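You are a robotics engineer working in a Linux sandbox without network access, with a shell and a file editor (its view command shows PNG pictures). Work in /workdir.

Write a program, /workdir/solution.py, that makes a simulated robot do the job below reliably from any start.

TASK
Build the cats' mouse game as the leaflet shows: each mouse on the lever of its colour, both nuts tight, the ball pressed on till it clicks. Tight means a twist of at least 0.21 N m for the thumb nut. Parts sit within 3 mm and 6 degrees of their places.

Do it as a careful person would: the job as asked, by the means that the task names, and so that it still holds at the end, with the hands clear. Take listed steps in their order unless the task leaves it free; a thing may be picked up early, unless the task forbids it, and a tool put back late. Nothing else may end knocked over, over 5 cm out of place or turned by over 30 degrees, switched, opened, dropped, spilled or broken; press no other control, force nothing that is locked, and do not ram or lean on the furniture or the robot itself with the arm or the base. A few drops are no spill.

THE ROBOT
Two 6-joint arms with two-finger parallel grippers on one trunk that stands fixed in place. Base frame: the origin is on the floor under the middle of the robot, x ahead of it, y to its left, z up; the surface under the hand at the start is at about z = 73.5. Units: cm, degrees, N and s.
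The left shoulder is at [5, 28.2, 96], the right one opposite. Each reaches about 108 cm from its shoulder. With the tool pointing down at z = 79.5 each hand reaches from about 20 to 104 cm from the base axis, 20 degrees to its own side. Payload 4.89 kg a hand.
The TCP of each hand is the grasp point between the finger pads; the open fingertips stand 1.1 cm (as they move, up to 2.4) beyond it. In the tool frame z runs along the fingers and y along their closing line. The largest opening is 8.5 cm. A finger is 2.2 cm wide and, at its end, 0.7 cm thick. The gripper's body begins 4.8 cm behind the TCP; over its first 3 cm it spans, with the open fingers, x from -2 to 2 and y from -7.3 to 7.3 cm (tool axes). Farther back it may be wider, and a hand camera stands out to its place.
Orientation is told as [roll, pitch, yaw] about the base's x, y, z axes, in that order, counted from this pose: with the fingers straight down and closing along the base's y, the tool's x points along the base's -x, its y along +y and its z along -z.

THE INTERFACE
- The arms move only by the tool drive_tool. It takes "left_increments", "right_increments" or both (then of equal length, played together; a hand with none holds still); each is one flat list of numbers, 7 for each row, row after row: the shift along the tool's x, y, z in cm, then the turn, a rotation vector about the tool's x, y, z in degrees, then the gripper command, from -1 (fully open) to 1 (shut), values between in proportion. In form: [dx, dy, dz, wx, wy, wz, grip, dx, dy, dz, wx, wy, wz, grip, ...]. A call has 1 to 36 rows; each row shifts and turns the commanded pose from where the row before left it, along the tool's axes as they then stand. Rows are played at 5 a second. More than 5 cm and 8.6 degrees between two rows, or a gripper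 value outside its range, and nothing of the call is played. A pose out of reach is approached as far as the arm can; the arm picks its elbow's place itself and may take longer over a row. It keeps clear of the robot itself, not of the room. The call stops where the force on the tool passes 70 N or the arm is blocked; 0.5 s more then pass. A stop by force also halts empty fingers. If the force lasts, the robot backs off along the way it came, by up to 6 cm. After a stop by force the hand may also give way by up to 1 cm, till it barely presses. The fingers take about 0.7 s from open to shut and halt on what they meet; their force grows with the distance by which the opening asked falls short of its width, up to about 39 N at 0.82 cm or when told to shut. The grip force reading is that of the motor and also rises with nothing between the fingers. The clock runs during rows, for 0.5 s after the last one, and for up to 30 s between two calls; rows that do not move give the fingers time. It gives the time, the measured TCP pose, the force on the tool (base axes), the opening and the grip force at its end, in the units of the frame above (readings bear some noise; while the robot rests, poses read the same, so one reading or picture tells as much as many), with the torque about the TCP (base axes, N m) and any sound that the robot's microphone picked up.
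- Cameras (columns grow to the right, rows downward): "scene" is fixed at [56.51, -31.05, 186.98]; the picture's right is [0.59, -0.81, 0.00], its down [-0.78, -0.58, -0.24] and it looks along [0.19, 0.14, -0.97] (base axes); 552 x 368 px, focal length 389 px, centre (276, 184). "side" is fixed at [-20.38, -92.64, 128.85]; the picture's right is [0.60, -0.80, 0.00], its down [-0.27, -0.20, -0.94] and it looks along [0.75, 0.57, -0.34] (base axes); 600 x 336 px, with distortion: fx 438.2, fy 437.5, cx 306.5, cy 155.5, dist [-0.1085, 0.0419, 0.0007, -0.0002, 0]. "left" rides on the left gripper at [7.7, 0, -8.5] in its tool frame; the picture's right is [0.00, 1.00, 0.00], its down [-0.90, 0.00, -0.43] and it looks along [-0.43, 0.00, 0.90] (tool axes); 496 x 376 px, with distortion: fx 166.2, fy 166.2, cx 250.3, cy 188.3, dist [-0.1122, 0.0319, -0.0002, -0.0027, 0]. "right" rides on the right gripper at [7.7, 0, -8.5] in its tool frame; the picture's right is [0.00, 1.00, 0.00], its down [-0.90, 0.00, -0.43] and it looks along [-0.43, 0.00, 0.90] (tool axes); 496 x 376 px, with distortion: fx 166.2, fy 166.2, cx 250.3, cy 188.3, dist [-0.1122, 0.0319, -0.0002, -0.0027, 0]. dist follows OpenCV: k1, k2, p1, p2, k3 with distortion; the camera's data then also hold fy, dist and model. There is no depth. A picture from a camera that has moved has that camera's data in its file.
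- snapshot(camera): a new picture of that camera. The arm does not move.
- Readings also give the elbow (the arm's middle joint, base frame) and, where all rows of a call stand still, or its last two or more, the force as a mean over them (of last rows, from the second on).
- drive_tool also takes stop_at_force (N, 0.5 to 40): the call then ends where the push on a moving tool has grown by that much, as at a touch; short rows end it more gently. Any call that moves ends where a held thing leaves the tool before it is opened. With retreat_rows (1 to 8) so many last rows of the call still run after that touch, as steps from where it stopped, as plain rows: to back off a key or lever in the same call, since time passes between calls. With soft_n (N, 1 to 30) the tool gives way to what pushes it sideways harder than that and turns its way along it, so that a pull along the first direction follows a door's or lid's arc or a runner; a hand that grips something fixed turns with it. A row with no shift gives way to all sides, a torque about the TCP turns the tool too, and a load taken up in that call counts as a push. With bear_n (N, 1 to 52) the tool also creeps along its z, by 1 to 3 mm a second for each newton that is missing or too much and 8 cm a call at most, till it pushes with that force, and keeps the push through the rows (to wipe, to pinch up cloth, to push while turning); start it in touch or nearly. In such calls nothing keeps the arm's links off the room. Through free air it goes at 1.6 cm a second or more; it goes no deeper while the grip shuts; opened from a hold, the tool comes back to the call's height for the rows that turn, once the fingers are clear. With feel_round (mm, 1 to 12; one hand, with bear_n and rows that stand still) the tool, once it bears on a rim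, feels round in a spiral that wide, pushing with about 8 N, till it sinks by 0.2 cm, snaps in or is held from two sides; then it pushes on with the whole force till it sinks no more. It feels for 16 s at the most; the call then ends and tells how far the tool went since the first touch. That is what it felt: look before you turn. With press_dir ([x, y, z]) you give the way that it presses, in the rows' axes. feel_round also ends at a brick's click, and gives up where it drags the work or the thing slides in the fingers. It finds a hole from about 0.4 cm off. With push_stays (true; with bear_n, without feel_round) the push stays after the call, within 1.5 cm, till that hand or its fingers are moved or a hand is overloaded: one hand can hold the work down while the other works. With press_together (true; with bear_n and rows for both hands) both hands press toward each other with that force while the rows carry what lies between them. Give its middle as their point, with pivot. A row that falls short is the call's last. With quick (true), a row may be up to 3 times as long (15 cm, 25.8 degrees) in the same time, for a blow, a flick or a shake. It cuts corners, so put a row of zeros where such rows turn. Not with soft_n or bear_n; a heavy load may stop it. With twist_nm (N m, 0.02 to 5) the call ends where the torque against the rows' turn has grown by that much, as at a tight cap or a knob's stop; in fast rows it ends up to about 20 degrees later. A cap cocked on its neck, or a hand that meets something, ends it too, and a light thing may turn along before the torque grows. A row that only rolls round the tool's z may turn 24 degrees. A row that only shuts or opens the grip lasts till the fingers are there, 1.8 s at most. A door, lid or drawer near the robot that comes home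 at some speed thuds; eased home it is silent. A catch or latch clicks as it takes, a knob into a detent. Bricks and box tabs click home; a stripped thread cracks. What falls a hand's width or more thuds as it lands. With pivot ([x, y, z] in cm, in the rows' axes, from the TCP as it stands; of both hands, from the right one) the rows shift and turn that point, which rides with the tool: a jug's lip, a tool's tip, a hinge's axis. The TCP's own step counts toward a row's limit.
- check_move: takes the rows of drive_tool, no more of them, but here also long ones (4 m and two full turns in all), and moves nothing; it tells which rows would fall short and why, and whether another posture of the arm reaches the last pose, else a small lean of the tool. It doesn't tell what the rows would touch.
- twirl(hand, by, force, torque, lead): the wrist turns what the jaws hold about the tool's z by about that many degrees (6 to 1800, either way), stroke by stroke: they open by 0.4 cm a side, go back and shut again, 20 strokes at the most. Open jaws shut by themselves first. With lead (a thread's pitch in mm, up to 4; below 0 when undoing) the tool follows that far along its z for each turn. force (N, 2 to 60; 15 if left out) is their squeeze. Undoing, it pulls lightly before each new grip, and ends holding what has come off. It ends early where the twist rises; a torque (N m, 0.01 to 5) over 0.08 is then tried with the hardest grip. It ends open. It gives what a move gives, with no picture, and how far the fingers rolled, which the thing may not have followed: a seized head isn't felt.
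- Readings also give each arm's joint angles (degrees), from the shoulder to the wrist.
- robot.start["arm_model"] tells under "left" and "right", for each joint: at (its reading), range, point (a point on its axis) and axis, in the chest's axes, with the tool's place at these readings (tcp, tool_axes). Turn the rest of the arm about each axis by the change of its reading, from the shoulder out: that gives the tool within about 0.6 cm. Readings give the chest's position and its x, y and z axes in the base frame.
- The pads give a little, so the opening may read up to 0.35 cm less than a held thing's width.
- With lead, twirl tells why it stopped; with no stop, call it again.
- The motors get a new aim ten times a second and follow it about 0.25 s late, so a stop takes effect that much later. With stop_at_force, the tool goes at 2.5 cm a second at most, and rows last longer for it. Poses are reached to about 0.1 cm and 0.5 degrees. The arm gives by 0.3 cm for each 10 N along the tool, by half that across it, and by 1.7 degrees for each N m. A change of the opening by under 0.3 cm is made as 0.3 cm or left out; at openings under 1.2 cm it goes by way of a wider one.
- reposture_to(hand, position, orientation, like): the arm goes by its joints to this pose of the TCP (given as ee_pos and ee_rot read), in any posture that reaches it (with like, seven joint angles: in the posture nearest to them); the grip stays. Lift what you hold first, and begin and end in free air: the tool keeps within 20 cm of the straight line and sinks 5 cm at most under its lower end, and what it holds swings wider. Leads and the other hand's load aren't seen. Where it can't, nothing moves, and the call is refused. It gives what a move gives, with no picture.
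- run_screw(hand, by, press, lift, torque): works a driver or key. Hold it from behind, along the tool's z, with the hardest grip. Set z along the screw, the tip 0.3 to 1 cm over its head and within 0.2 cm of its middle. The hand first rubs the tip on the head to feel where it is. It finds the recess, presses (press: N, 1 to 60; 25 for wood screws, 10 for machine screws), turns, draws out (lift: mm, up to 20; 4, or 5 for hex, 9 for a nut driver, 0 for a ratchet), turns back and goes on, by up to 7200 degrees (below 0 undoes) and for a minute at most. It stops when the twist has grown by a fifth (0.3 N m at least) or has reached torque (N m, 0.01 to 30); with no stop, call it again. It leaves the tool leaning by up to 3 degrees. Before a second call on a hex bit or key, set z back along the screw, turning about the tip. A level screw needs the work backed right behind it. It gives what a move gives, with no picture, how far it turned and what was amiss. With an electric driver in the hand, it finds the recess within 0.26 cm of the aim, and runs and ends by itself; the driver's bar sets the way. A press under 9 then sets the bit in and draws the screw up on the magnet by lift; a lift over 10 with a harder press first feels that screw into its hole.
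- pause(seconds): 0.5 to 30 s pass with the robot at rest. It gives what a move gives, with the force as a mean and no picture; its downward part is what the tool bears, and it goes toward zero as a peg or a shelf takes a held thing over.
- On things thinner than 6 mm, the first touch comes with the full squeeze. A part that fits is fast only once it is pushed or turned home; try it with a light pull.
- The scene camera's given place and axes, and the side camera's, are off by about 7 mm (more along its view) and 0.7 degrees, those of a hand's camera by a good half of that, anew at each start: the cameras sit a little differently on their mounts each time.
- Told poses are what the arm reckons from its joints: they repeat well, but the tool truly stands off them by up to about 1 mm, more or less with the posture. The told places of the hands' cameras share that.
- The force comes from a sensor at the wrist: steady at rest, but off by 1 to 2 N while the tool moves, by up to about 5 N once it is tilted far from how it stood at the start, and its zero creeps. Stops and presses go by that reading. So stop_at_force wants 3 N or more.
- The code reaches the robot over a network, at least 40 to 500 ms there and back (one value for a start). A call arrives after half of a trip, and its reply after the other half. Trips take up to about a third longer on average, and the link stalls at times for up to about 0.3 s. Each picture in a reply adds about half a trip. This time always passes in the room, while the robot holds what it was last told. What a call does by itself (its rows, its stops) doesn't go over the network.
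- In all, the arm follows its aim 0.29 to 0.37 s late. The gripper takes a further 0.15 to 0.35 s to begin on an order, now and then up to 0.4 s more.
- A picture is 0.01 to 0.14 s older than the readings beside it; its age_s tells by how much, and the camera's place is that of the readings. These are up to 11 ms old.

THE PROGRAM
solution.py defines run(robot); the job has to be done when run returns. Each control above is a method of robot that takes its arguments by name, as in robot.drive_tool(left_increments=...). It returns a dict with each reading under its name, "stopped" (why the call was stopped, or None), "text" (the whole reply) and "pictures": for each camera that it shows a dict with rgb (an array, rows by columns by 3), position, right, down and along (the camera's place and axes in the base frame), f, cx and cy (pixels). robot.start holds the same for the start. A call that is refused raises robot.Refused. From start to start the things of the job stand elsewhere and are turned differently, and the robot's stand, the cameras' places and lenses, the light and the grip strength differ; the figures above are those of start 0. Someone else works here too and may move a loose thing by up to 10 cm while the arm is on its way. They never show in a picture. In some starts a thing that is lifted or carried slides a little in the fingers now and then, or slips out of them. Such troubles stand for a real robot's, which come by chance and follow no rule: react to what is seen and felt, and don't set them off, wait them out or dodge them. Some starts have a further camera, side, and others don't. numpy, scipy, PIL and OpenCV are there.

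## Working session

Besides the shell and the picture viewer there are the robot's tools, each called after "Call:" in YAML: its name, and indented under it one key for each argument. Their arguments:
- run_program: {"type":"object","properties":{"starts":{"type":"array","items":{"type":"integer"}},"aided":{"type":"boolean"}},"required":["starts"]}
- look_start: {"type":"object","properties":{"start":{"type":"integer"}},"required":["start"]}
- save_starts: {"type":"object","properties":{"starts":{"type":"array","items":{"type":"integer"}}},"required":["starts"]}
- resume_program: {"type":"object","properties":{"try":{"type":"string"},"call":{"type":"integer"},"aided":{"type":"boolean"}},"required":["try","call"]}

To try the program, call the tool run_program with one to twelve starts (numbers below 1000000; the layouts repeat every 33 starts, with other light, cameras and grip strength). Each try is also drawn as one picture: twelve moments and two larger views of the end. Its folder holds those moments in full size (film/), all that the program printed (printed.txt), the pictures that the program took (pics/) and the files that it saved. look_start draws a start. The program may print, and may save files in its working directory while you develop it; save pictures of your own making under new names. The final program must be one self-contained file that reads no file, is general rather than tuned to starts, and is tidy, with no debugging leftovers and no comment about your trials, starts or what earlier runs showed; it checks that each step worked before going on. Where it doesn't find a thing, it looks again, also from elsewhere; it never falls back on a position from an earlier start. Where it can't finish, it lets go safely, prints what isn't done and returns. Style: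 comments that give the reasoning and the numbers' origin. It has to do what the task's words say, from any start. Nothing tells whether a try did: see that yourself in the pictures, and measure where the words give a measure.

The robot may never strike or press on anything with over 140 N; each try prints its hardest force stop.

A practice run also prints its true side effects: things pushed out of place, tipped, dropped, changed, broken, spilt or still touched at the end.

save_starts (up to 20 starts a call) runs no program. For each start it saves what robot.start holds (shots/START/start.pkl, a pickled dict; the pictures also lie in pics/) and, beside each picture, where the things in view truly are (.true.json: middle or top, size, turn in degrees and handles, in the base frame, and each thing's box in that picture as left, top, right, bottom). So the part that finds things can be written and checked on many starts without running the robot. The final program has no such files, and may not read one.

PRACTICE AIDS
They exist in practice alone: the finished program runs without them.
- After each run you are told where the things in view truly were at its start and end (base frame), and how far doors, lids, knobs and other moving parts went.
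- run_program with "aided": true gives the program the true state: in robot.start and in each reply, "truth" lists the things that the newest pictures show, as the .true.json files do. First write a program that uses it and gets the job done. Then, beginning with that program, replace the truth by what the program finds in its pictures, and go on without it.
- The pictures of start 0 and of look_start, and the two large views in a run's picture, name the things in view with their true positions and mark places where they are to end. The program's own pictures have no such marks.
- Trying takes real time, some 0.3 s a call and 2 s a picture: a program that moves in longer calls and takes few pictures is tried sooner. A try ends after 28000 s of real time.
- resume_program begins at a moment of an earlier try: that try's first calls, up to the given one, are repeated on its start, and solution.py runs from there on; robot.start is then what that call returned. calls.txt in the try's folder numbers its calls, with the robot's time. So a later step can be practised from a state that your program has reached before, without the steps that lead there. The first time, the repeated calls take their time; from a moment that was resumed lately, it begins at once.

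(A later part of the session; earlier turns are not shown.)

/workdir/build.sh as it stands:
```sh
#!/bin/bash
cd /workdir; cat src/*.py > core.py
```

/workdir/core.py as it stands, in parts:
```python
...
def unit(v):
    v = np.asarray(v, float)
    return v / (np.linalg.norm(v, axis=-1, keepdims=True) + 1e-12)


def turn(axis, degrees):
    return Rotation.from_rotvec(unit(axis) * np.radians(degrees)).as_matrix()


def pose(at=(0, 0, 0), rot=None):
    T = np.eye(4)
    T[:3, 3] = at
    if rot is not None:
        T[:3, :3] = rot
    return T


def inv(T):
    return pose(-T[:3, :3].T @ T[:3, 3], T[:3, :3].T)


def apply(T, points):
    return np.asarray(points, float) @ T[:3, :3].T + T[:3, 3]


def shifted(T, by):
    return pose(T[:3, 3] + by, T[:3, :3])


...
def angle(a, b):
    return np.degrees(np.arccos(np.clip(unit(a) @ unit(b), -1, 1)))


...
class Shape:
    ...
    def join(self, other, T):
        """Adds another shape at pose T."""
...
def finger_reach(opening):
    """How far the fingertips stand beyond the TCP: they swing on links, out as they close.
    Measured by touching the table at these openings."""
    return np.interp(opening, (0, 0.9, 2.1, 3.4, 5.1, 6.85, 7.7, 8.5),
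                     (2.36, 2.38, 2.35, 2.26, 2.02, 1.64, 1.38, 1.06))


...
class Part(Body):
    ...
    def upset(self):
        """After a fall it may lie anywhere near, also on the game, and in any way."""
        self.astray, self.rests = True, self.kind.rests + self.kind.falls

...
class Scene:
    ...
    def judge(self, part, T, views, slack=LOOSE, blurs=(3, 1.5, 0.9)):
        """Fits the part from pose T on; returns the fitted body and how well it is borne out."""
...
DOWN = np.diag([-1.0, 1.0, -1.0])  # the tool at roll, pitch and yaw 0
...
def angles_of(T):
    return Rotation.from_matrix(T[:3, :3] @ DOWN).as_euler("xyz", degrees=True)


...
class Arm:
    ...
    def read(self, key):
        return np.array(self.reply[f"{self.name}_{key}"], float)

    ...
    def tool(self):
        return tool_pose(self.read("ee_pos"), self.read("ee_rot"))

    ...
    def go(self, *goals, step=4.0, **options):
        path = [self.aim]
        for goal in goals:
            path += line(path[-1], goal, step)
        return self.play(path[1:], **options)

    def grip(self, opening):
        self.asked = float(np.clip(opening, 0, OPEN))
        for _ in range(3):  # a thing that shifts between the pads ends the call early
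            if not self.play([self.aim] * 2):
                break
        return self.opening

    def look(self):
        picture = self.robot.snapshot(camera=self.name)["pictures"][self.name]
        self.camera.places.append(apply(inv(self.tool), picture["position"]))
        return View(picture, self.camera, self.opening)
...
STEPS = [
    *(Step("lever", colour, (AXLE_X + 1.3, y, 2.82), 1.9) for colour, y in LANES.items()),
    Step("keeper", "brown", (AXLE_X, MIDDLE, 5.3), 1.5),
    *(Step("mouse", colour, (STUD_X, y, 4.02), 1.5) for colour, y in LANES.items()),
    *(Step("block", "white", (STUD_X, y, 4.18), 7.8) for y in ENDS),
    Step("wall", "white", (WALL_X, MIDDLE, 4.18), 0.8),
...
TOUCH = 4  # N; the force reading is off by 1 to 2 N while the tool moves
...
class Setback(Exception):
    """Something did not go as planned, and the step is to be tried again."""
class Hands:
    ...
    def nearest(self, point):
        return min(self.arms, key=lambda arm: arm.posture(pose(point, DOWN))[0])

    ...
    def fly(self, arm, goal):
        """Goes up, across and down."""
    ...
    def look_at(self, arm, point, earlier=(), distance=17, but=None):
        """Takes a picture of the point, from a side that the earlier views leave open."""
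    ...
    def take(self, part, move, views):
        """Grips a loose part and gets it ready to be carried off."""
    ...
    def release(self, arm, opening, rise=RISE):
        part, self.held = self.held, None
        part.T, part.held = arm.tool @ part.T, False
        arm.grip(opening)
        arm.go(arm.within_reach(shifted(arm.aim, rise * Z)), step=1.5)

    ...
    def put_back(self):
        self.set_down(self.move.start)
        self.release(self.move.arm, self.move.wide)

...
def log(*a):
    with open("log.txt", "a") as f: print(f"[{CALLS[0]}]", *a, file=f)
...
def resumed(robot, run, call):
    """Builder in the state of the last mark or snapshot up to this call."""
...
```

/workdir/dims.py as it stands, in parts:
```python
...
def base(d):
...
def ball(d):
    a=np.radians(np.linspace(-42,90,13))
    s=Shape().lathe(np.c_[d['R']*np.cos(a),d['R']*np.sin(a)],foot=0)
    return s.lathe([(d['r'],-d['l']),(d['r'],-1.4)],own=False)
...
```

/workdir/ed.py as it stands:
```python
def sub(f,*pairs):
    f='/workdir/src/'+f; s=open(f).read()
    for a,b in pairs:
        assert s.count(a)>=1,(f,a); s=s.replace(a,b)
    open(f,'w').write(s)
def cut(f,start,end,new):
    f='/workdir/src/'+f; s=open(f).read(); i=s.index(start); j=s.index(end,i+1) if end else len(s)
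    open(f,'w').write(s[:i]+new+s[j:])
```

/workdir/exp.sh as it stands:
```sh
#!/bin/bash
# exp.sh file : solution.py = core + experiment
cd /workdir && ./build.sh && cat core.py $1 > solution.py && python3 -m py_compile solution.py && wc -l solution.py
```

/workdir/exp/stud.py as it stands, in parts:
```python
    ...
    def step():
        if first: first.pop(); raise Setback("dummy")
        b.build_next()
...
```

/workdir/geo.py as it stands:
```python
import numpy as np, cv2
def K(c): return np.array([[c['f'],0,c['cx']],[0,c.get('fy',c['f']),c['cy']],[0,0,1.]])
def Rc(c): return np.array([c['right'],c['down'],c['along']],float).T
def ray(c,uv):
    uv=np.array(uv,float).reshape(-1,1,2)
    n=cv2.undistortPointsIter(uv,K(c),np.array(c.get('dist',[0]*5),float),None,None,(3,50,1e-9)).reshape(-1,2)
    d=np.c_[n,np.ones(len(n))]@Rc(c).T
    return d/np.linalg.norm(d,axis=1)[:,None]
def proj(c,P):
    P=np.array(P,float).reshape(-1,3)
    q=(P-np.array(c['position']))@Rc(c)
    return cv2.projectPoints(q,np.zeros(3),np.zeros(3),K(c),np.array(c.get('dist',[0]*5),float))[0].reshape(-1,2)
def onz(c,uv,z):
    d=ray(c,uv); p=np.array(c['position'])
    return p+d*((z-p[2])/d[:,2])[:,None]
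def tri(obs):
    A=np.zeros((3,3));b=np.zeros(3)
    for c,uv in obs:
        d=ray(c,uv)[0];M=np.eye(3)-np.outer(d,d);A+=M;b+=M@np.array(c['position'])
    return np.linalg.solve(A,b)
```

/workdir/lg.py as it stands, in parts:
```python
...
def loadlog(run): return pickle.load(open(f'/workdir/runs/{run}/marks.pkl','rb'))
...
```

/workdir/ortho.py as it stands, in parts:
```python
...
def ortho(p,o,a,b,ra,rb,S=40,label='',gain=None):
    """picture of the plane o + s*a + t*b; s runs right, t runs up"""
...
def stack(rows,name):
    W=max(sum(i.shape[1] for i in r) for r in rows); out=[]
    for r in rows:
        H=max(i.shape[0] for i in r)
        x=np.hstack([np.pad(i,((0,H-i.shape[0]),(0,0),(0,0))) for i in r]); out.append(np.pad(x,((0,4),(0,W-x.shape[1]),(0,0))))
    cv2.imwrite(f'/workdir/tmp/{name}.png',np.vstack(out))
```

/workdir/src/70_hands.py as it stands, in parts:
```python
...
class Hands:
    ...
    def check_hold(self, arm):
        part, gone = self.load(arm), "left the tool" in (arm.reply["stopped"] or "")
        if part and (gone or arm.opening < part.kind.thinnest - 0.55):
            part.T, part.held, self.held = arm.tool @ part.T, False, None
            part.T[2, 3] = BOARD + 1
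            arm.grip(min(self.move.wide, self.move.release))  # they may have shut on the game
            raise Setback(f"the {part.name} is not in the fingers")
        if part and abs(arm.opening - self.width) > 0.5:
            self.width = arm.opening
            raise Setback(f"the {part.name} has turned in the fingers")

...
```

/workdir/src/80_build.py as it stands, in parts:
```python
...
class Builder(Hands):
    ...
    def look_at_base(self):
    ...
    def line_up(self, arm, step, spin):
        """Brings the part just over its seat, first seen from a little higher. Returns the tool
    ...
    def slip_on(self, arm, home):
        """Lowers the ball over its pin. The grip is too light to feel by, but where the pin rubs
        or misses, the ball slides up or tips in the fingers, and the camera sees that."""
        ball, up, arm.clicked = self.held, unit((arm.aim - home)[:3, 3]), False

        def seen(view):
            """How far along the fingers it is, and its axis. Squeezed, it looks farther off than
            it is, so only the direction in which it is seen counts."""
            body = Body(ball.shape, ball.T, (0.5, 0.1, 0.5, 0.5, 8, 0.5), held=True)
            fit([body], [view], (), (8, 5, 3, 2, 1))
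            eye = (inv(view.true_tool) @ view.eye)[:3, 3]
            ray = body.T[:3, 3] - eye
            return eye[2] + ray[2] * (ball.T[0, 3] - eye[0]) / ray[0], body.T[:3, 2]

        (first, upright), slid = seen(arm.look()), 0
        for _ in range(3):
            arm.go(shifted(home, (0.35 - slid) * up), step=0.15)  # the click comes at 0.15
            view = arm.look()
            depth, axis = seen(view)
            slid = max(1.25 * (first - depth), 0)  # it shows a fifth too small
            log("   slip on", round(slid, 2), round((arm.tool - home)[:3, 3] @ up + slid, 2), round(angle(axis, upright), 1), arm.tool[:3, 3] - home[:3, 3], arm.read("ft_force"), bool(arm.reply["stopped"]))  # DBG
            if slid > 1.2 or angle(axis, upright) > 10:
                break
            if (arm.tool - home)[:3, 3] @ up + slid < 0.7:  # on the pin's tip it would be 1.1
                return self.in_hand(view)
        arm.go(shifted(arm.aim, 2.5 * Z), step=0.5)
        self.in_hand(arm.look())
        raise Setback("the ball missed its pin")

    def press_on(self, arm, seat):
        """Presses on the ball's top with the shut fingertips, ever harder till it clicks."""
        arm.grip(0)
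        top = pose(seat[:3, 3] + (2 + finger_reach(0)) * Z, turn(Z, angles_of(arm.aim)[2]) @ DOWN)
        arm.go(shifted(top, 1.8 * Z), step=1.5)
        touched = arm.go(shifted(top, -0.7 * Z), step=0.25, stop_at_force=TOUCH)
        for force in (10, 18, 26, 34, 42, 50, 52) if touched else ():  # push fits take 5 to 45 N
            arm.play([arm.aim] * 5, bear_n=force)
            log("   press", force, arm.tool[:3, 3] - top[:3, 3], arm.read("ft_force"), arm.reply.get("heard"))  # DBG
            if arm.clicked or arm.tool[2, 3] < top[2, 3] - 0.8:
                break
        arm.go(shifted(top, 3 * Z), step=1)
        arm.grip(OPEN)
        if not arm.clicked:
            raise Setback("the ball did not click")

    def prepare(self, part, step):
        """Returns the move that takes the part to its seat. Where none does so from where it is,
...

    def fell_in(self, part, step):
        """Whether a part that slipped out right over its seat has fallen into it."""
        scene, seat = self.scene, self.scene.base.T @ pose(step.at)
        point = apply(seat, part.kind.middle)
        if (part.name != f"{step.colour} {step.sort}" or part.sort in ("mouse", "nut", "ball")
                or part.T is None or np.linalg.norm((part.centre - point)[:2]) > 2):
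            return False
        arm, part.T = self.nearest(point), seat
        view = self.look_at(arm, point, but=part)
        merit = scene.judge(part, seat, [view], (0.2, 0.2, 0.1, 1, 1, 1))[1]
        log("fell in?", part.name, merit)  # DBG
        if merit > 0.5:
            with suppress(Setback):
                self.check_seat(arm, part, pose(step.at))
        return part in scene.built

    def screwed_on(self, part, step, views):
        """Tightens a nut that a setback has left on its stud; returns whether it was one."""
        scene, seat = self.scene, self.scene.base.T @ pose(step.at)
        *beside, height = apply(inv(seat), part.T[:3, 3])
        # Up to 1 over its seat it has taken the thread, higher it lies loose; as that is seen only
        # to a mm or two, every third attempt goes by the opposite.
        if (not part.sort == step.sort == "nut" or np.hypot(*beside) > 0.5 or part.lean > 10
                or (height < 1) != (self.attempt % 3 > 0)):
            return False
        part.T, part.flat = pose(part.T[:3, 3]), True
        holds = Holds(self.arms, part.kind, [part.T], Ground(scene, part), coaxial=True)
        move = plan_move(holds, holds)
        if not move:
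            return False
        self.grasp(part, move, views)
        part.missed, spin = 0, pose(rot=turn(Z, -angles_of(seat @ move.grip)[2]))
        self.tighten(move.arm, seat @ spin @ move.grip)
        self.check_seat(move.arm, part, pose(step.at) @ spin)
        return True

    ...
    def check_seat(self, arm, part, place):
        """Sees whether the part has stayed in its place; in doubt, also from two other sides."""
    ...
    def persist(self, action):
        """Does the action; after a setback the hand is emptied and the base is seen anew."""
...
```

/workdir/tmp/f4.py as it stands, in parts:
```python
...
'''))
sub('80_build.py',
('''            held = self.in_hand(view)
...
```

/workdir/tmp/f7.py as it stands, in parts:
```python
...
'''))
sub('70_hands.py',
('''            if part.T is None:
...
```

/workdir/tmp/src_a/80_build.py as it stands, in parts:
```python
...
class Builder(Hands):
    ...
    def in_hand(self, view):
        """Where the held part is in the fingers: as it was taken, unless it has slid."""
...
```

View /workdir/tmp/a.png

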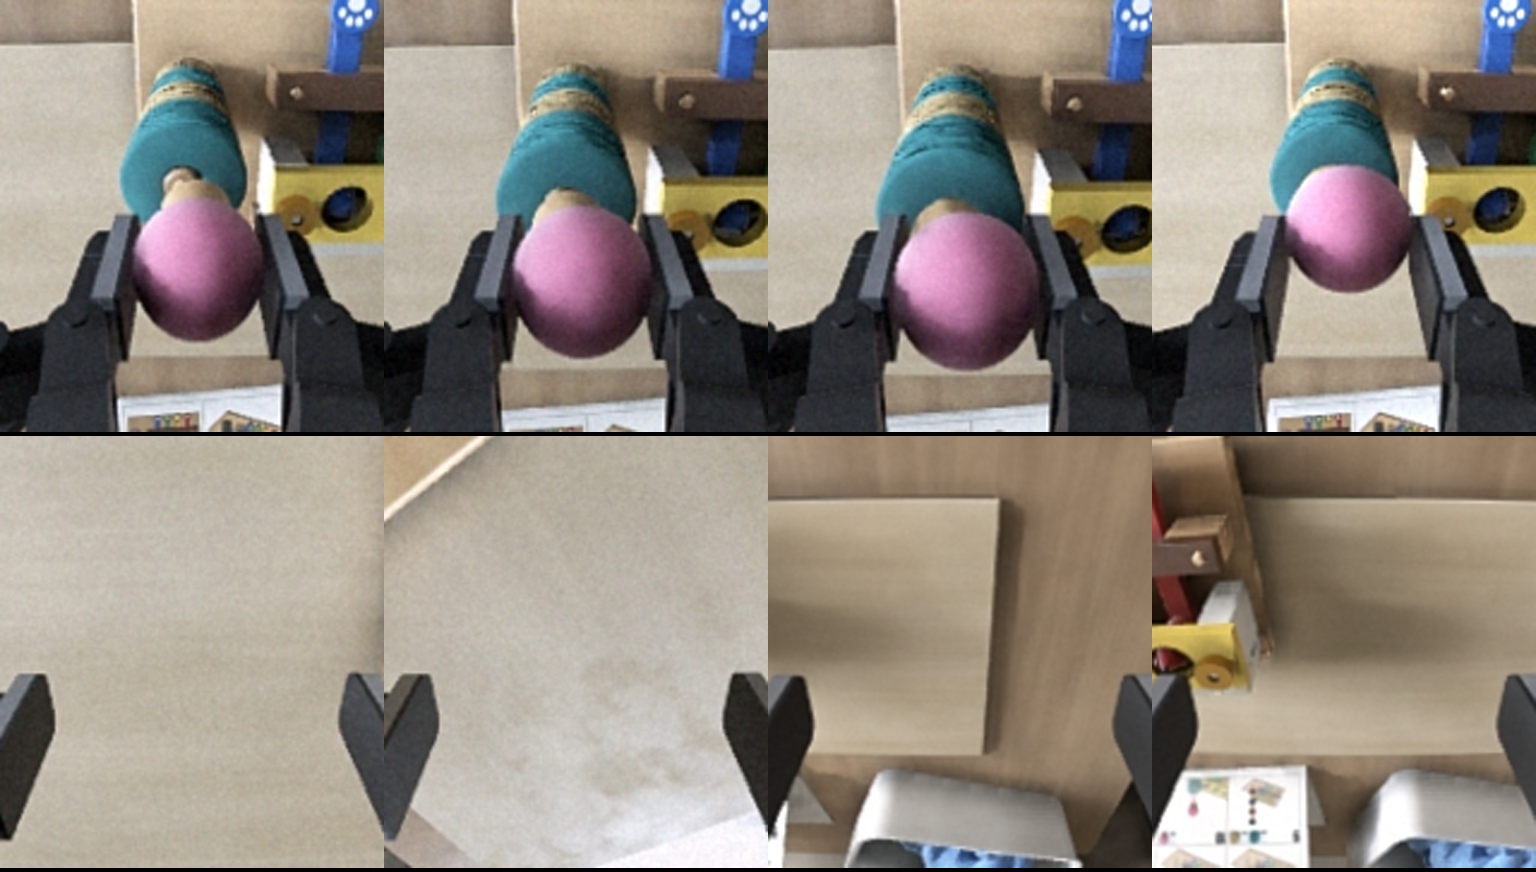

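```bash
cd /workdir; python3 - <<'E'
from lg import *
import glob,os,collections
C=collections.Counter()
for r in sorted(glob.glob('runs/03[3-8]_*')+glob.glob('runs/040_*')):
    M,L=loadlog(os.path.basename(r))
    for l in L:
        h=l[3].get('heard')
        if h: C[(','.join(sorted(set(h.split(', ')))), l[1], 'bear' if 'bear_n' in l[2] and 'feel_round' not in l[2] else '')]+=1
print(C)
E
python3 - <<'E'
from ed import *
sub('80_build.py',
('''        arm.go(shifted(arm.aim, 2.5 * Z), step=0.5)
        self.in_hand(arm.look())
        raise Setback("the ball missed its pin")
''','''        arm.go(shifted(arm.aim, 1.5 * Z), step=0.3)
        view = arm.look()
        log("   lifted", round(seen(view)[0] - depth, 2))  # DBG
        if seen(view)[0] - depth < 0.6:  # if it stays behind, the pin has it after all
            arm.go(shifted(arm.aim, 2 * Z), step=0.5)
            self.in_hand(view)
            raise Setback("the ball missed its pin")
'''),
('''                return self.in_hand(view)
''','''                return
'''),
('''        arm.grip(0)
        top = pose(seat[:3, 3] + (2 + finger_reach(0)) * Z, turn(Z, angles_of(arm.aim)[2]) @ DOWN)
        arm.go(shifted(top, 1.8 * Z), step=1.5)
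''','''        top = pose(seat[:3, 3] + (2 + finger_reach(0)) * Z, turn(Z, angles_of(arm.aim)[2]) @ DOWN)
        arm.grip(0)
        self.fly(arm, shifted(top, 2.2 * Z))
'''))
cut('80_build.py','    def fell_in','    def screwed_on','''    def fell_in(self, part, step):
        """Whether a part that got away right over its seat, or is missing, is in that seat."""
        scene, seat = self.scene, self.scene.base.T @ pose(step.at)
        point, before = apply(seat, part.kind.middle), part.T
        if (part.name != f"{step.colour} {step.sort}" or part.sort in ("mouse", "nut")
                or before is not None and np.linalg.norm((part.centre - point)[:2]) > 2):
            return False
        arm, part.T = self.nearest(point), seat
        views = [self.look_at(arm, point, but=part)]
        if part.sort == "ball":  # it may sit anywhere on its pin, and has yet to be pressed
            views.append(self.look_at(arm, point, views, but=part))
            body, merit = scene.judge(part, shifted(seat, 0.5 * Z), views)
        else:
            body, merit = scene.judge(part, seat, views, (0.2, 0.2, 0.1, 1, 1, 1))
        log("fell in?", part.name, merit, (body.T - seat)[:3, 3])  # DBG
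        if merit > 0.5:
            with suppress(Setback):
                if part.sort == "ball":
                    self.press_on(arm, seat)
                self.check_seat(arm, part, pose(step.at))
        elif before is None:
            part.T = None
        return part in scene.built

''')
E
grep -n "clicked" src/*.py
```

```text
Counter({('snap', 'drive_tool', 'bear'): 26, ('thud', 'drive_tool', ''): 3})
src/50_arm.py:37:        self.reply, self.camera, self.clicked = robot.start, Camera(), False
src/50_arm.py:93:        self.clicked |= any(sound in str(reply.get("heard")) for sound in ("snap", "click"))
src/80_build.py:180:        ball, up, arm.clicked = self.held, unit((arm.aim - home)[:3, 3]), False
src/80_build.py:219:            if arm.clicked or arm.tool[2, 3] < top[2, 3] - 0.8:
src/80_build.py:223:        if not arm.clicked:
```

```bash
cd /workdir; python3 - <<'E'
from ed import *
sub('80_build.py',
('''        ball, up, arm.clicked = self.held, unit((arm.aim - home)[:3, 3]), False
''','''        ball, up = self.held, unit((arm.aim - home)[:3, 3])
'''),
('''            if arm.clicked or arm.tool''','''            if arm.clicked or arm.tool'''),
('''        if not arm.clicked:
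''','''        if not any(either.clicked for either in self.arms):  # no other part makes that sound
'''))
E
cat > exp/ball9.py <<'E'
@guarded
def run(robot):
    b, st = resumed(robot, '040_start96', 624)
    arm = b.arms[1]; ball = b.held; b.last = ball; step = STEPS[-1]
    home = shifted(arm.aim, -2.1 * b.scene.base.T[:3, 2])
    for off in 0.9 * Y, -0.8 * X, 0.7 * X, 0.5 * X, -0.5 * X, 0.55 * Y, 0 * X:
        arm.go(shifted(arm.aim, off)); log("=== off", off)
        try:
            b.slip_on(arm, shifted(home, off)); log("NOT CAUGHT"); break
        except Setback as s: log(s)
        b.put_back()
        move, views = b.prepare(ball, step); b.take(ball, move, views); arm = move.arm
        spin = inv(b.scene.base.T @ pose(step.at)) @ move.goal
        home = b.line_up(arm, step, spin)
    b.release(arm, b.move.release)
    ball.upset(); b.move = None
    b.look_at_base()
    b.persist(b.build_next)
    print("ok", len(b.scene.built))
E
./exp.sh exp/ball9.py
```

```text
2513 solution.py
```

Call:
resume_program:
  try: "040_start96"
  call: 624
  aided: true

```text
start 96: the program ran to its end; ended at 1996 s after 87 calls; force stops 0; side effects: none; picture: runs/046_start96/film.png
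truly, at the start (base frame, cm): beech base middle [93.7, -3.0, 83.8], turned -90.0 degrees; red lever middle [96.0, 28.8, 75.7], turned -90.0 degrees; red mouse middle [67.7, -11.3, 74.8], turned -93.0 degrees; yellow lever middle [96.0, 21.3, 75.7], turned -90.0 degrees; yellow mouse middle [90.8, 41.8, 76.6], turned 168.0 degrees; green lever middle [82.8, -27.7, 75.7], turned 85.0 degrees; green mouse middle [83.2, -33.3, 76.6], turned -90.0 degrees; blue lever middle [96.0, -34.8, 75.7], turned -90.0 degrees; blue mouse middle [69.3, 29.8, 75.7], turned 16.0 degrees; keeper bar middle [93.0, 36.5, 75.0], turned 0.0 degrees; back wall middle [93.0, -42.5, 77.1], turned 0.0 degrees; side block middle [67.9, 18.1, 76.2], turned 31.0 degrees; side block middle [70.0, 3.1, 76.2], turned 176.0 degrees; cheese lid middle [77.1, -3.6, 75.0], turned -90.0 degrees; beige sisal drum middle [73.6, 45.7, 75.5], turned -72.0 degrees; teal sisal drum middle [69.0, -20.4, 76.0], turned -66.0 degrees
truly, at the end (base frame, cm): beech base middle [77.1, -2.9, 83.7], turned -90.0 degrees; red lever middle [75.6, 9.0, 78.5], turned -90.0 degrees; red mouse middle [81.7, 8.9, 80.7], turned -91.0 degrees; yellow lever middle [75.6, 4.0, 78.5], turned -91.0 degrees; yellow mouse middle [81.7, 3.9, 80.7], turned -90.0 degrees; green lever middle [75.5, -0.9, 78.5], turned -91.0 degrees; green mouse middle [81.6, -1.1, 80.7], turned -89.0 degrees; blue lever middle [75.5, -5.9, 78.5], turned -91.0 degrees; blue mouse middle [81.6, -6.0, 80.7], turned -89.0 degrees; keeper bar middle [74.1, 1.6, 79.5], turned -91.0 degrees; back wall middle [85.9, 1.5, 78.7], turned 89.0 degrees; side block middle [81.8, 12.9, 78.6], turned 90.0 degrees; side block middle [81.6, -9.8, 78.6], turned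 90.0 degrees; cheese lid middle [81.7, 1.6, 81.9], turned -90.0 degrees; beige sisal drum middle [74.9, -16.9, 85.8], turned 138.0 degrees; teal sisal drum middle [74.9, -16.9, 81.8], turned -52.0 degrees
ok 20
```

```bash
cd /workdir; grep -v "line up\|width\|holds\|plan\|take" runs/046_start96/log.txt | cut -c1-180; ./build.sh; cp core.py solution.py; rm -rf tmp/src_g; cp -r src tmp/src_g
```

```text
[625] === off [0.  0.9 0. ]
[628]    slip on 0.85 1.42 9.3 [-0.04  0.07  0.57] [0.9 0.8 0.5] True
[630]    slip on 0.33 0.02 5.0 [ 0.04 -0.07 -0.31] [ 0.1 -0.1  3.5] False
[630] NOT CAUGHT
[636] base [77.2  -2.9  74.36] [-0.01 -0.5  -0.6 ] [0.76]
[636] ===== step ('ball', 'pink') t=1826
[640] fell in? pink ball 0.2787266890527921 [-0.23  0.1   0.49]
[646] base [77.19 -2.9  74.43] [-0.06 -1.01 -0.62] [0.81]
[652] base [77.21 -2.91 74.45] [-0.12 -1.03 -0.59] [0.81]
[661]    draw in [13.88  1.83  0.6 ] 1.15 2.82
[664]    set down [-0.09 -0.03 -0.7 ] False
[678]    set down [ 0.01  0.03 -0.4 ] False
[701]    slip on 0.05 0.34 4.5 [-0.06 -0.    0.29] [ 1.1  0.3 -0.3] False
[707]    press 10 [-0.09 -0.02 -0.02] [1.  0.5 9. ] None
[708]    press 18 [-0.08  0.01 -0.12] [-1.6  0.1 16.8] snap
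[711]    seated [ 0.11 -0.05 -0.12] [ 0.12  0.09 -0.05] off 0.17 sup 0.95 0.75 base [77.1  -2.94 74.48] [-0.4  -0.82 -0.6 ]
```

```bash
cd /workdir; python3 - <<'E'
from ed import *
sub('80_build.py',
('''            slid = max(1.25 * (first - depth), 0)  # it shows a fifth too small
''','''            slid = max(1.25 * (first - depth), slid)  # it shows a fifth too small
            height = (arm.tool - home)[:3, 3] @ up + slid
'''),
('''round((arm.tool - home)[:3, 3] @ up + slid, 2)''','round(height, 2)'),
('''            if slid > 1.2 or angle(axis, upright) > 10:
                break
            if (arm.tool - home)[:3, 3] @ up + slid < 0.7:  # on the pin's tip it would be 1.1
                return
''','''            # At a height of 1.1 the pin's tip is just in the mouth of the bore.
            if height > 1.1 or slid > 1.2 or angle(axis, upright) > 7.5:
                break
            if height < 0.7:
                return
'''))
E
./exp.sh exp/ball9.py
```

```text
2515 solution.py
```

Call:
resume_program:
  try: "040_start96"
  call: 624
  aided: true

```text
start 96: the program ran to its end; ended at 1892 s after 45 calls; force stops 0; side effects: mg ball on the floor; picture: runs/047_start96/film.png
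truly, at the start (base frame, cm): beech base middle [93.7, -3.0, 83.8], turned -90.0 degrees; red lever middle [96.0, 28.8, 75.7], turned -90.0 degrees; red mouse middle [67.7, -11.3, 74.8], turned -93.0 degrees; yellow lever middle [96.0, 21.3, 75.7], turned -90.0 degrees; yellow mouse middle [90.8, 41.8, 76.6], turned 168.0 degrees; green lever middle [82.8, -27.7, 75.7], turned 85.0 degrees; green mouse middle [83.2, -33.3, 76.6], turned -90.0 degrees; blue lever middle [96.0, -34.8, 75.7], turned -90.0 degrees; blue mouse middle [69.3, 29.8, 75.7], turned 16.0 degrees; keeper bar middle [93.0, 36.5, 75.0], turned 0.0 degrees; back wall middle [93.0, -42.5, 77.1], turned 0.0 degrees; side block middle [67.9, 18.1, 76.2], turned 31.0 degrees; side block middle [70.0, 3.1, 76.2], turned 176.0 degrees; cheese lid middle [77.1, -3.6, 75.0], turned -90.0 degrees; beige sisal drum middle [73.6, 45.7, 75.5], turned -72.0 degrees; teal sisal drum middle [69.0, -20.4, 76.0], turned -66.0 degrees
truly, at the end (base frame, cm): beech base middle [77.1, -2.9, 83.7], turned -91.0 degrees; red lever middle [75.6, 9.0, 78.5], turned -90.0 degrees; red mouse middle [81.7, 8.9, 80.7], turned -91.0 degrees; yellow lever middle [75.6, 4.0, 78.5], turned -91.0 degrees; yellow mouse middle [81.7, 3.9, 80.7], turned -90.0 degrees; green lever middle [75.5, -0.9, 78.5], turned -91.0 degrees; green mouse middle [81.6, -1.1, 80.7], turned -89.0 degrees; blue lever middle [75.5, -5.9, 78.5], turned -91.0 degrees; blue mouse middle [81.6, -6.0, 80.7], turned -89.0 degrees; keeper bar middle [74.2, 1.6, 79.5], turned -91.0 degrees; back wall middle [85.9, 1.5, 78.7], turned 89.0 degrees; side block middle [81.8, 12.9, 78.6], turned 90.0 degrees; side block middle [81.6, -9.8, 78.6], turned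 90.0 degrees; cheese lid middle [81.7, 1.6, 81.9], turned -90.0 degrees; beige sisal drum middle [74.9, -16.9, 85.8], turned 138.0 degrees; teal sisal drum middle [74.9, -16.9, 81.8], turned -52.0 degrees
Traceback (most recent call last):
  File "solution.py", line 2471, in run
    try: f(robot)
         ~^^^^^^^
  File "solution.py", line 2508, in run
    move, views = b.prepare(ball, step); b.take(ball, move, views); arm = move.arm
                  ~~~~~~~~~^^^^^^^^^^^^
  File "solution.py", line 2218, in prepare
    views, take = self.holds_on(part)
                  ~~~~~~~~~~~~~^^^^^^
  File "solution.py", line 1952, in holds_on
    views = self.inspect(part)
  File "solution.py", line 1772, in inspect
    raise Setback(f"the {part.name} was not found")
<run_path>.Setback: the pink ball was not found
```

```bash
cd /workdir; cut -c1-180 runs/047_start96/log.txt; python3 lg.py 047_start96 625 636 50; python3 - <<'E'
from lg import *
import ortho,glob
M,L=loadlog('047_start96'); print([(l[0],l[3]['heard']) for l in L if l[3].get('heard')])
ns=sorted(int(f.split('/')[-1][:-4]) for f in glob.glob('runs/047_start96/views/*.png'))
ims=[cv2.resize(cv2.imread(f'runs/047_start96/views/{n}.png')[120:300,170:330],None,fx=2.4,fy=2.4,interpolation=cv2.INTER_CUBIC) for n in ns[:3]]
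ortho.stack([ims],'a')
E
```

```text
[625] === off [0.  0.9 0. ]
[628]    slip on 0.85 1.42 9.3 [-0.04  0.07  0.57] [0.9 0.8 0.5] True
[630]    lifted -0.07
[631]    SLID [ 0.    0.03 -0.52] [-0.08  0.02 -0.  ] [0.41 0.64 0.5 ]
[631] the ball missed its pin
[633]    set down [ 0.06  0.05 -0.66] False
[669] base [77.13 -2.87 74.42] [-0.2  -0.88 -0.52] [0.82]
625 drive r 1 [ 0.01  0.9  -0.01  0.    0.   -0.  ] {} t1807.5 [ 74.69 -15.92  97.74] [-0.6  0.7 -0.4] w 3.55 F [ 1.6  0.3 -0.9]  
626 snap right
627 drive r 12 [-0.04  0.01  1.75  0.    0.   -0.  ] {} t1811.5 [ 74.68 -15.87  96.21] [-0.5  0.7 -0.4] w 3.55 F [0.9 0.8 0.5] stopped in row 11 (right hand): the held thing lef 
628 snap right
629 drive r 6 [ 0.02 -0.01 -1.5   0.    0.   -0.  ] {} t1815.2 [ 74.66 -15.88  97.73] [-0.6  0.7 -0.4] w 3.17 F [ 0.7  0.5 -0.8]  
630 snap right
631 drive r 5 [ 0.02 -0.02 -2.    0.    0.   -0.  ] {} t1817.8 [ 74.68 -15.89  99.66] [-0.6  0.7 -0.4] w 3.76 F [ 0.8  0.7 -0.7]  
632 drive r 15 [-12.14 -15.18  17.17  -0.42  -0.72  -0.4 ] {} t1822.2 [ 86.83 -31.09  82.45] [-0.1  0.1  0. ] w 3.76 F [0.7 1.  0.1]  
633 drive r 12 [ 0.    0.01  5.6   0.    0.   -0.  ] {'stop_at_force': 4} t1825.7 [ 86.81 -31.08  76.88] [-0.1  0.   0. ] w 3.76 F [ 0.8  0.9 -0.5]  
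634 drive r 2 [0. 0. 0. 0. 0. 0.] {} t1827.5 [ 86.81 -31.08  76.89] [-0.1  0.   0. ] w 5.63 F [ 0.8  1.3 -0.2]  
635 drive r 4 [-0.   -0.01 -5.   -0.    0.    0.  ] {} t1829.4 [ 86.79 -31.07  81.83] [-0.1  0.   0. ] w 5.63 F [ 0.8  0.9 -1. ]  
636 drive r 6 [ 4.4   0.07 -4.05 -0.08  0.02  0.  ] {} t1831.8 [ 82.41 -31.06  85.87] [-0.1 -0.1  0. ] w 8.51 F [ 0.9  0.5 -0.7]  
[(631, 'thud, thud')]
```

View /workdir/tmp/a.png

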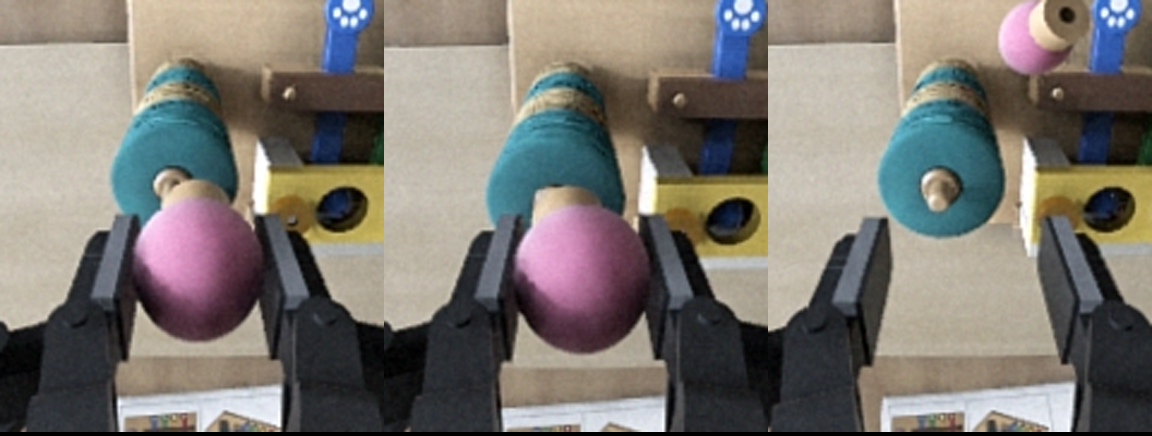

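```bash
cd /workdir; python3 - <<'E'
from ed import *
cut('80_build.py','''        arm.go(shifted(arm.aim, 1.5 * Z), step=0.3)
        view = arm.look()''','    def press_on','''        self.width = arm.grip(self.width - 0.8)  # tipped, it would drop out of the light grip
        caught = arm.go(shifted(arm.aim, 3 * Z), step=0.2, stop_at_force=TOUCH)
        log("   lifted", caught, arm.opening, arm.read("gripper_force"), arm.tool[:3, 3] - home[:3, 3])  # DBG
        if not caught:  # else the pin has it after all
            self.in_hand(arm.look())
            raise Setback("the ball missed its pin")

''')
sub('80_build.py',('''            view = arm.look()
            depth, axis = seen(view)
''','''            depth, axis = seen(arm.look())
'''))
E
./exp.sh exp/ball9.py
```

```text
2513 solution.py
```

Call:
resume_program:
  try: "040_start96"
  call: 624
  aided: true

```text
start 96: the program ran to its end; ended at 1826 s after 9 calls; force stops 0; side effects: none; picture: runs/048_start96/film.png
truly, at the start (base frame, cm): beech base middle [93.7, -3.0, 83.8], turned -90.0 degrees; red lever middle [96.0, 28.8, 75.7], turned -90.0 degrees; red mouse middle [67.7, -11.3, 74.8], turned -93.0 degrees; yellow lever middle [96.0, 21.3, 75.7], turned -90.0 degrees; yellow mouse middle [90.8, 41.8, 76.6], turned 168.0 degrees; green lever middle [82.8, -27.7, 75.7], turned 85.0 degrees; green mouse middle [83.2, -33.3, 76.6], turned -90.0 degrees; blue lever middle [96.0, -34.8, 75.7], turned -90.0 degrees; blue mouse middle [69.3, 29.8, 75.7], turned 16.0 degrees; keeper bar middle [93.0, 36.5, 75.0], turned 0.0 degrees; back wall middle [93.0, -42.5, 77.1], turned 0.0 degrees; side block middle [67.9, 18.1, 76.2], turned 31.0 degrees; side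 block middle [70.0, 3.1, 76.2], turned 176.0 degrees; cheese lid middle [77.1, -3.6, 75.0], turned -90.0 degrees; beige sisal drum middle [73.6, 45.7, 75.5], turned -72.0 degrees; teal sisal drum middle [69.0, -20.4, 76.0], turned -66.0 degrees
truly, at the end (base frame, cm): beech base middle [77.1, -2.9, 83.7], turned -91.0 degrees; red lever middle [75.6, 9.0, 78.5], turned -90.0 degrees; red mouse middle [81.7, 8.9, 80.7], turned -91.0 degrees; yellow lever middle [75.6, 4.0, 78.5], turned -91.0 degrees; yellow mouse middle [81.7, 3.9, 80.7], turned -90.0 degrees; green lever middle [75.5, -0.9, 78.5], turned -91.0 degrees; green mouse middle [81.6, -1.1, 80.7], turned -89.0 degrees; blue lever middle [75.5, -5.9, 78.5], turned -91.0 degrees; blue mouse middle [81.6, -6.0, 80.7], turned -89.0 degrees; keeper bar middle [74.1, 1.6, 79.5], turned -91.0 degrees; back wall middle [85.9, 1.5, 78.7], turned 89.0 degrees; side block middle [81.8, 12.9, 78.6], turned 90.0 degrees; side block middle [81.6, -9.8, 78.6], turned 90.0 degrees; cheese lid middle [81.7, 1.6, 81.9], turned -90.0 degrees; beige sisal drum middle [74.9, -16.9, 85.8], turned 138.0 degrees; teal sisal drum middle [74.9, -16.9, 81.8], turned -52.0 degrees
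y: f(robot)
         ~^^^^^^^
  File "solution.py", line 2505, in run
    b.put_back()
    ~~~~~~~~~~^^
  File "solution.py", line 1910, in put_back
    self.set_down(self.move.start)
    ~~~~~~~~~~~~~^^^^^^^^^^^^^^^^^
  File "solution.py", line 1903, in set_down
    self.travel(arm, shifted(tool, RISE * Z))
    ~~~~~~~~~~~^^^^^^^^^^^^^^^^^^^^^^^^^^^^^^
  File "solution.py", line 1636, in travel
    self.fly(arm, goal)
    ~~~~~~~~^^^^^^^^^^^
  File "solution.py", line 1688, in fly
    self.check_hold(arm)
    ~~~~~~~~~~~~~~~^^^^^
  File "solution.py", line 1698, in check_hold
    raise Setback(f"the {part.name} is not in the fingers")
<run_path>.Setback: the pink ball is not in the fingers
```

```bash
cd /workdir; cut -c1-180 runs/048_start96/log.txt; python3 lg.py 048_start96 625 636 70; python3 - <<'E'
from lg import *
import ortho,glob
M,L=loadlog('048_start96'); print([(l[0],l[3]['heard']) for l in L if l[3].get('heard')]); print([(l[0],l[3].get('right_gripper_force')) for l in L[-9:]])
ns=sorted(int(f.split('/')[-1][:-4]) for f in glob.glob('runs/048_start96/views/*.png'))
ims=[cv2.resize(cv2.imread(f'runs/048_start96/views/{n}.png')[120:300,170:330],None,fx=2.4,fy=2.4,interpolation=cv2.INTER_CUBIC) for n in ns[:3]]
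ortho.stack([ims],'a')
E
```

```text
[625] === off [0.  0.9 0. ]
[628]    slip on 0.92 1.37 6.4 [-0.07  0.08  0.45] [1.6 1.  0.7] True
[630]    lifted None 3.01 6.7 [-0.03  0.04  3.53]
[631]    SLID [0.   0.03 0.13] [-0.11 -9.32 -0.  ] [0.51 0.63 0.8 ]
[631] the ball missed its pin
625 drive r 1 [ 0.01  0.9  -0.01  0.    0.   -0.  ] {} t1807.5 [ 74.69 -15.92  97.74] [-0.6  0.7 -0.4] w 3.55 F [ 1.6  0.3 -0.9]  
626 snap right
627 drive r 12 [-0.04  0.01  1.75  0.    0.   -0.  ] {} t1811.8 [ 74.65 -15.86  96.09] [-0.5  0.8 -0.4] w 3.55 F [1.6 1.  0.7] stopped in row 12 (right hand): the held thing left the tool; the comm 
628 snap right
629 drive r 2 [0. 0. 0. 0. 0. 0.] {} t1814.2 [ 74.65 -15.86  96.18] [-0.6  0.7 -0.4] w 3.04 F [0.9 1.1 2. ]  
630 drive r 16 [ 0.04 -0.03 -3.   -0.    0.   -0.  ] {'stop_at_force': 4} t1818.4 [ 74.69 -15.9   99.17] [-0.6  0.7 -0.4] w 3.01 F [ 0.8  0.9 -1.1]  
631 snap right
632 drive r 15 [-14.52 -15.18  14.85  -0.36   8.53  -0.44] {} t1823.4 [ 86.95 -31.1   83.21] [-0.1  9.3  0.1] w 3.01 F [1.4 0.5 0.3]  
633 drive r 2 [0. 0. 0. 0. 0. 0.] {} t1825.6 [ 86.97 -31.12  83.19] [-0.1  9.3  0. ] w 5.63 F [0.9 0.3 0.4]  
[]
[(625, 1.4), (626, None), (627, 1.7), (628, None), (629, 7.0), (630, 6.7), (631, None), (632, 6.4), (633, 0.0)]
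```

View /workdir/tmp/a.png

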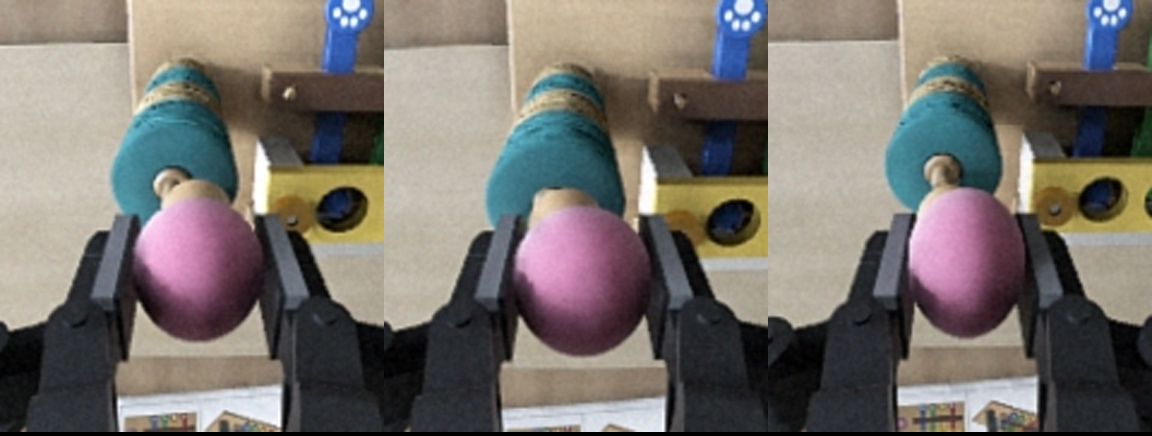

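```bash
cd /workdir; python3 - <<'E'
from ed import *
sub('70_hands.py',('arm.opening < part.kind.thinnest - 0.55','arm.opening < min(part.kind.thinnest, self.width) - 0.55'))
E
sed -i 's/for off in 0.9 \* Y, -0.8 \* X, 0.7 \* X, 0.5 \* X, -0.5 \* X, 0.55 \* Y, 0 \* X:/for off in 0.9 * Y, -0.7 * X, 0.7 * X, 0.45 * X, -0.45 * X, 0.45 * Y, 0 * X:/' exp/ball9.py; ./exp.sh exp/ball9.py
```

```text
2513 solution.py
```

Call:
resume_program:
  try: "040_start96"
  call: 624
  aided: true

```text
start 96: the program ran to its end; ended at 1953 s after 74 calls; force stops 0; side effects: mg ball on the floor; picture: runs/049_start96/film.png
truly, at the start (base frame, cm): beech base middle [93.7, -3.0, 83.8], turned -90.0 degrees; red lever middle [96.0, 28.8, 75.7], turned -90.0 degrees; red mouse middle [67.7, -11.3, 74.8], turned -93.0 degrees; yellow lever middle [96.0, 21.3, 75.7], turned -90.0 degrees; yellow mouse middle [90.8, 41.8, 76.6], turned 168.0 degrees; green lever middle [82.8, -27.7, 75.7], turned 85.0 degrees; green mouse middle [83.2, -33.3, 76.6], turned -90.0 degrees; blue lever middle [96.0, -34.8, 75.7], turned -90.0 degrees; blue mouse middle [69.3, 29.8, 75.7], turned 16.0 degrees; keeper bar middle [93.0, 36.5, 75.0], turned 0.0 degrees; back wall middle [93.0, -42.5, 77.1], turned 0.0 degrees; side block middle [67.9, 18.1, 76.2], turned 31.0 degrees; side block middle [70.0, 3.1, 76.2], turned 176.0 degrees; cheese lid middle [77.1, -3.6, 75.0], turned -90.0 degrees; beige sisal drum middle [73.6, 45.7, 75.5], turned -72.0 degrees; teal sisal drum middle [69.0, -20.4, 76.0], turned -66.0 degrees
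truly, at the end (base frame, cm): beech base middle [77.1, -2.9, 83.7], turned -91.0 degrees; red lever middle [75.6, 9.0, 78.5], turned -90.0 degrees; red mouse middle [81.7, 8.9, 80.7], turned -91.0 degrees; yellow lever middle [75.6, 4.0, 78.5], turned -91.0 degrees; yellow mouse middle [81.7, 3.9, 80.7], turned -90.0 degrees; green lever middle [75.5, -0.9, 78.5], turned -91.0 degrees; green mouse middle [81.6, -1.1, 80.7], turned -89.0 degrees; blue lever middle [75.5, -5.9, 78.5], turned -91.0 degrees; blue mouse middle [81.6, -6.0, 80.7], turned -89.0 degrees; keeper bar middle [74.2, 1.6, 79.5], turned -91.0 degrees; back wall middle [85.9, 1.5, 78.7], turned 89.0 degrees; side block middle [81.8, 12.9, 78.6], turned 90.0 degrees; side block middle [81.6, -9.8, 78.6], turned 90.0 degrees; cheese lid middle [81.7, 1.6, 81.9], turned -90.0 degrees; beige sisal drum middle [74.9, -16.9, 85.8], turned 138.0 degrees; teal sisal drum middle [74.9, -16.9, 81.8], turned -52.0 degrees
Traceback (most recent call last):
  File "solution.py", line 2469, in run
    try: f(robot)
         ~^^^^^^^
  File "solution.py", line 2506, in run
    move, views = b.prepare(ball, step); b.take(ball, move, views); arm = move.arm
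                  ~~~~~~~~~^^^^^^^^^^^^
  File "solution.py", line 2216, in prepare
    views, take = self.holds_on(part)
                  ~~~~~~~~~~~~~^^^^^^
  File "solution.py", line 1952, in holds_on
    views = self.inspect(part)
  File "solution.py", line 1772, in inspect
    raise Setback(f"the {part.name} was not found")
<run_path>.Setback: the pink ball was not found
```

```bash
cd /workdir; cut -c1-180 runs/049_start96/log.txt; python3 - <<'E'
from lg import *
import ortho,glob
M,L=loadlog('049_start96'); H=[(l[0],l[3]['heard']) for l in L if l[3].get('heard')]; print(H)
ns=sorted(int(f.split('/')[-1][:-4]) for f in glob.glob('runs/049_start96/views/*.png'))
ns=[n for n in ns if n<=H[0][0]+2][-4:]; print(ns)
ims=[cv2.resize(cv2.imread(f'runs/049_start96/views/{n}.png')[120:300,170:330],None,fx=2.4,fy=2.4,interpolation=cv2.INTER_CUBIC) for n in ns]
ortho.stack([ims],'a')
import os; os.system(f"python3 lg.py 049_start96 {H[0][0]-6} {H[0][0]+2} 70")
E
```

```text
[625] === off [0.  0.9 0. ]
[628]    slip on 0.86 1.46 11.5 [-0.04  0.06  0.6 ] [0.9 0.6 0.5] True
[630]    lifted None 2.96 8.2 [-0.05  0.03  3.61]
[631]    SLID [-0.01 -0.   -0.31] [-0.17 -0.43  0.  ] [0.43 0.6  0.54]
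[631] the ball missed its pin
[633]    set down [0.08 0.05 0.12] True
[639] holds pink ball [ 86.67 -31.52  76.82] [  9.87 -28.53   2.11] merit 0.65 lean 0 flat True
[639] plan pink ball [ 86.67 -31.52  76.82] merit 0.65 lean 0 flat True 0.0
[642] take pink ball right angles [ 0.04  0.03 -0.03] shift [ 0.01  0.02 -0.01] 0.0deg merit 0.97
[645]    width 3.71 4.0 off [-0.12 -0.02  0.06] [-0.04  0.03 -0.17] F [0.8 0.8 0.5] None
[649]    line up [ 0.02 -0.08 -1.56] [-0.45  0.8   0.32] held [-0.    0.03 -0.02] [-0.23 -1.02 -0.  ] base 0.07 [-0.23 -0.74 -0.64] sup [0.79 0.57]
[651]    line up [0.02 0.01 0.06] [-0.06  0.22 -0.27] held [-0.    0.03 -0.03] [-0.27 -1.06  0.  ] base 0.07 [-0.29 -0.75 -0.63] sup [0.78 0.6 ]
[653] === off [-0.7 -0.  -0. ]
[656]    slip on 0.06 0.46 10.0 [-0.1   0.06  0.4 ] [0.2 0.7 0.8] False
[659]    lifted None 2.91 0.0 [-0.13  0.05  3.38]
[660] the ball missed its pin
[662]    set down [-0.01  0.02 -0.66] False
[698] base [77.13 -2.87 74.41] [-0.2  -0.84 -0.52] [0.82]
651 snap right
652 drive r 1 [-0.02  0.   -0.06  0.06  0.23  0.26] {} t1865.2 [ 74.53 -16.78  97.77] [-0.6  0.1 -0.8] w 3.71 F [ 1.2  0.6 -0.4]  
653 drive r 1 [ 0.7  -0.01  0.    0.    0.    0.  ] {} t1866.4 [ 73.89 -16.83  97.77] [-0.6  0.1 -0.8] w 3.71 F [ 1.3  0.9 -0.3]  
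654 snap right
655 drive r 12 [-0.03  0.01  1.75  0.    0.    0.  ] {} t1870.3 [ 73.87 -16.81  96.03] [-0.6  0.1 -0.8] w 3.71 F [0.2 0.7 0.8]  
656 snap right
657 drive r 2 [0. 0. 0. 0. 0. 0.] {} t1873.3 [ 73.86 -16.82  95.98] [-0.7  0.1 -0.8] w 3.6 F [ 1.1  0.5 -0.3] stopped in row 2 (right hand): the held thing left the tool; the comma 
658 drive r 2 [0. 0. 0. 0. 0. 0.] {} t1874.8 [ 73.86 -16.83  95.95] [-0.7  0.1 -0.8] w 2.91 F [ 1.   0.5 -0.3]  
659 drive r 16 [ 0.01 -0.04 -3.    0.   -0.    0.  ] {'stop_at_force': 4} t1879.0 [ 73.84 -16.82  99.01] [-0.7  0.1 -0.8] w 2.91 F [ 1.4  0.3 -1.2]  
[(657, 'thud'), (658, 'thud, thud')]
[649, 651, 654, 656]
```

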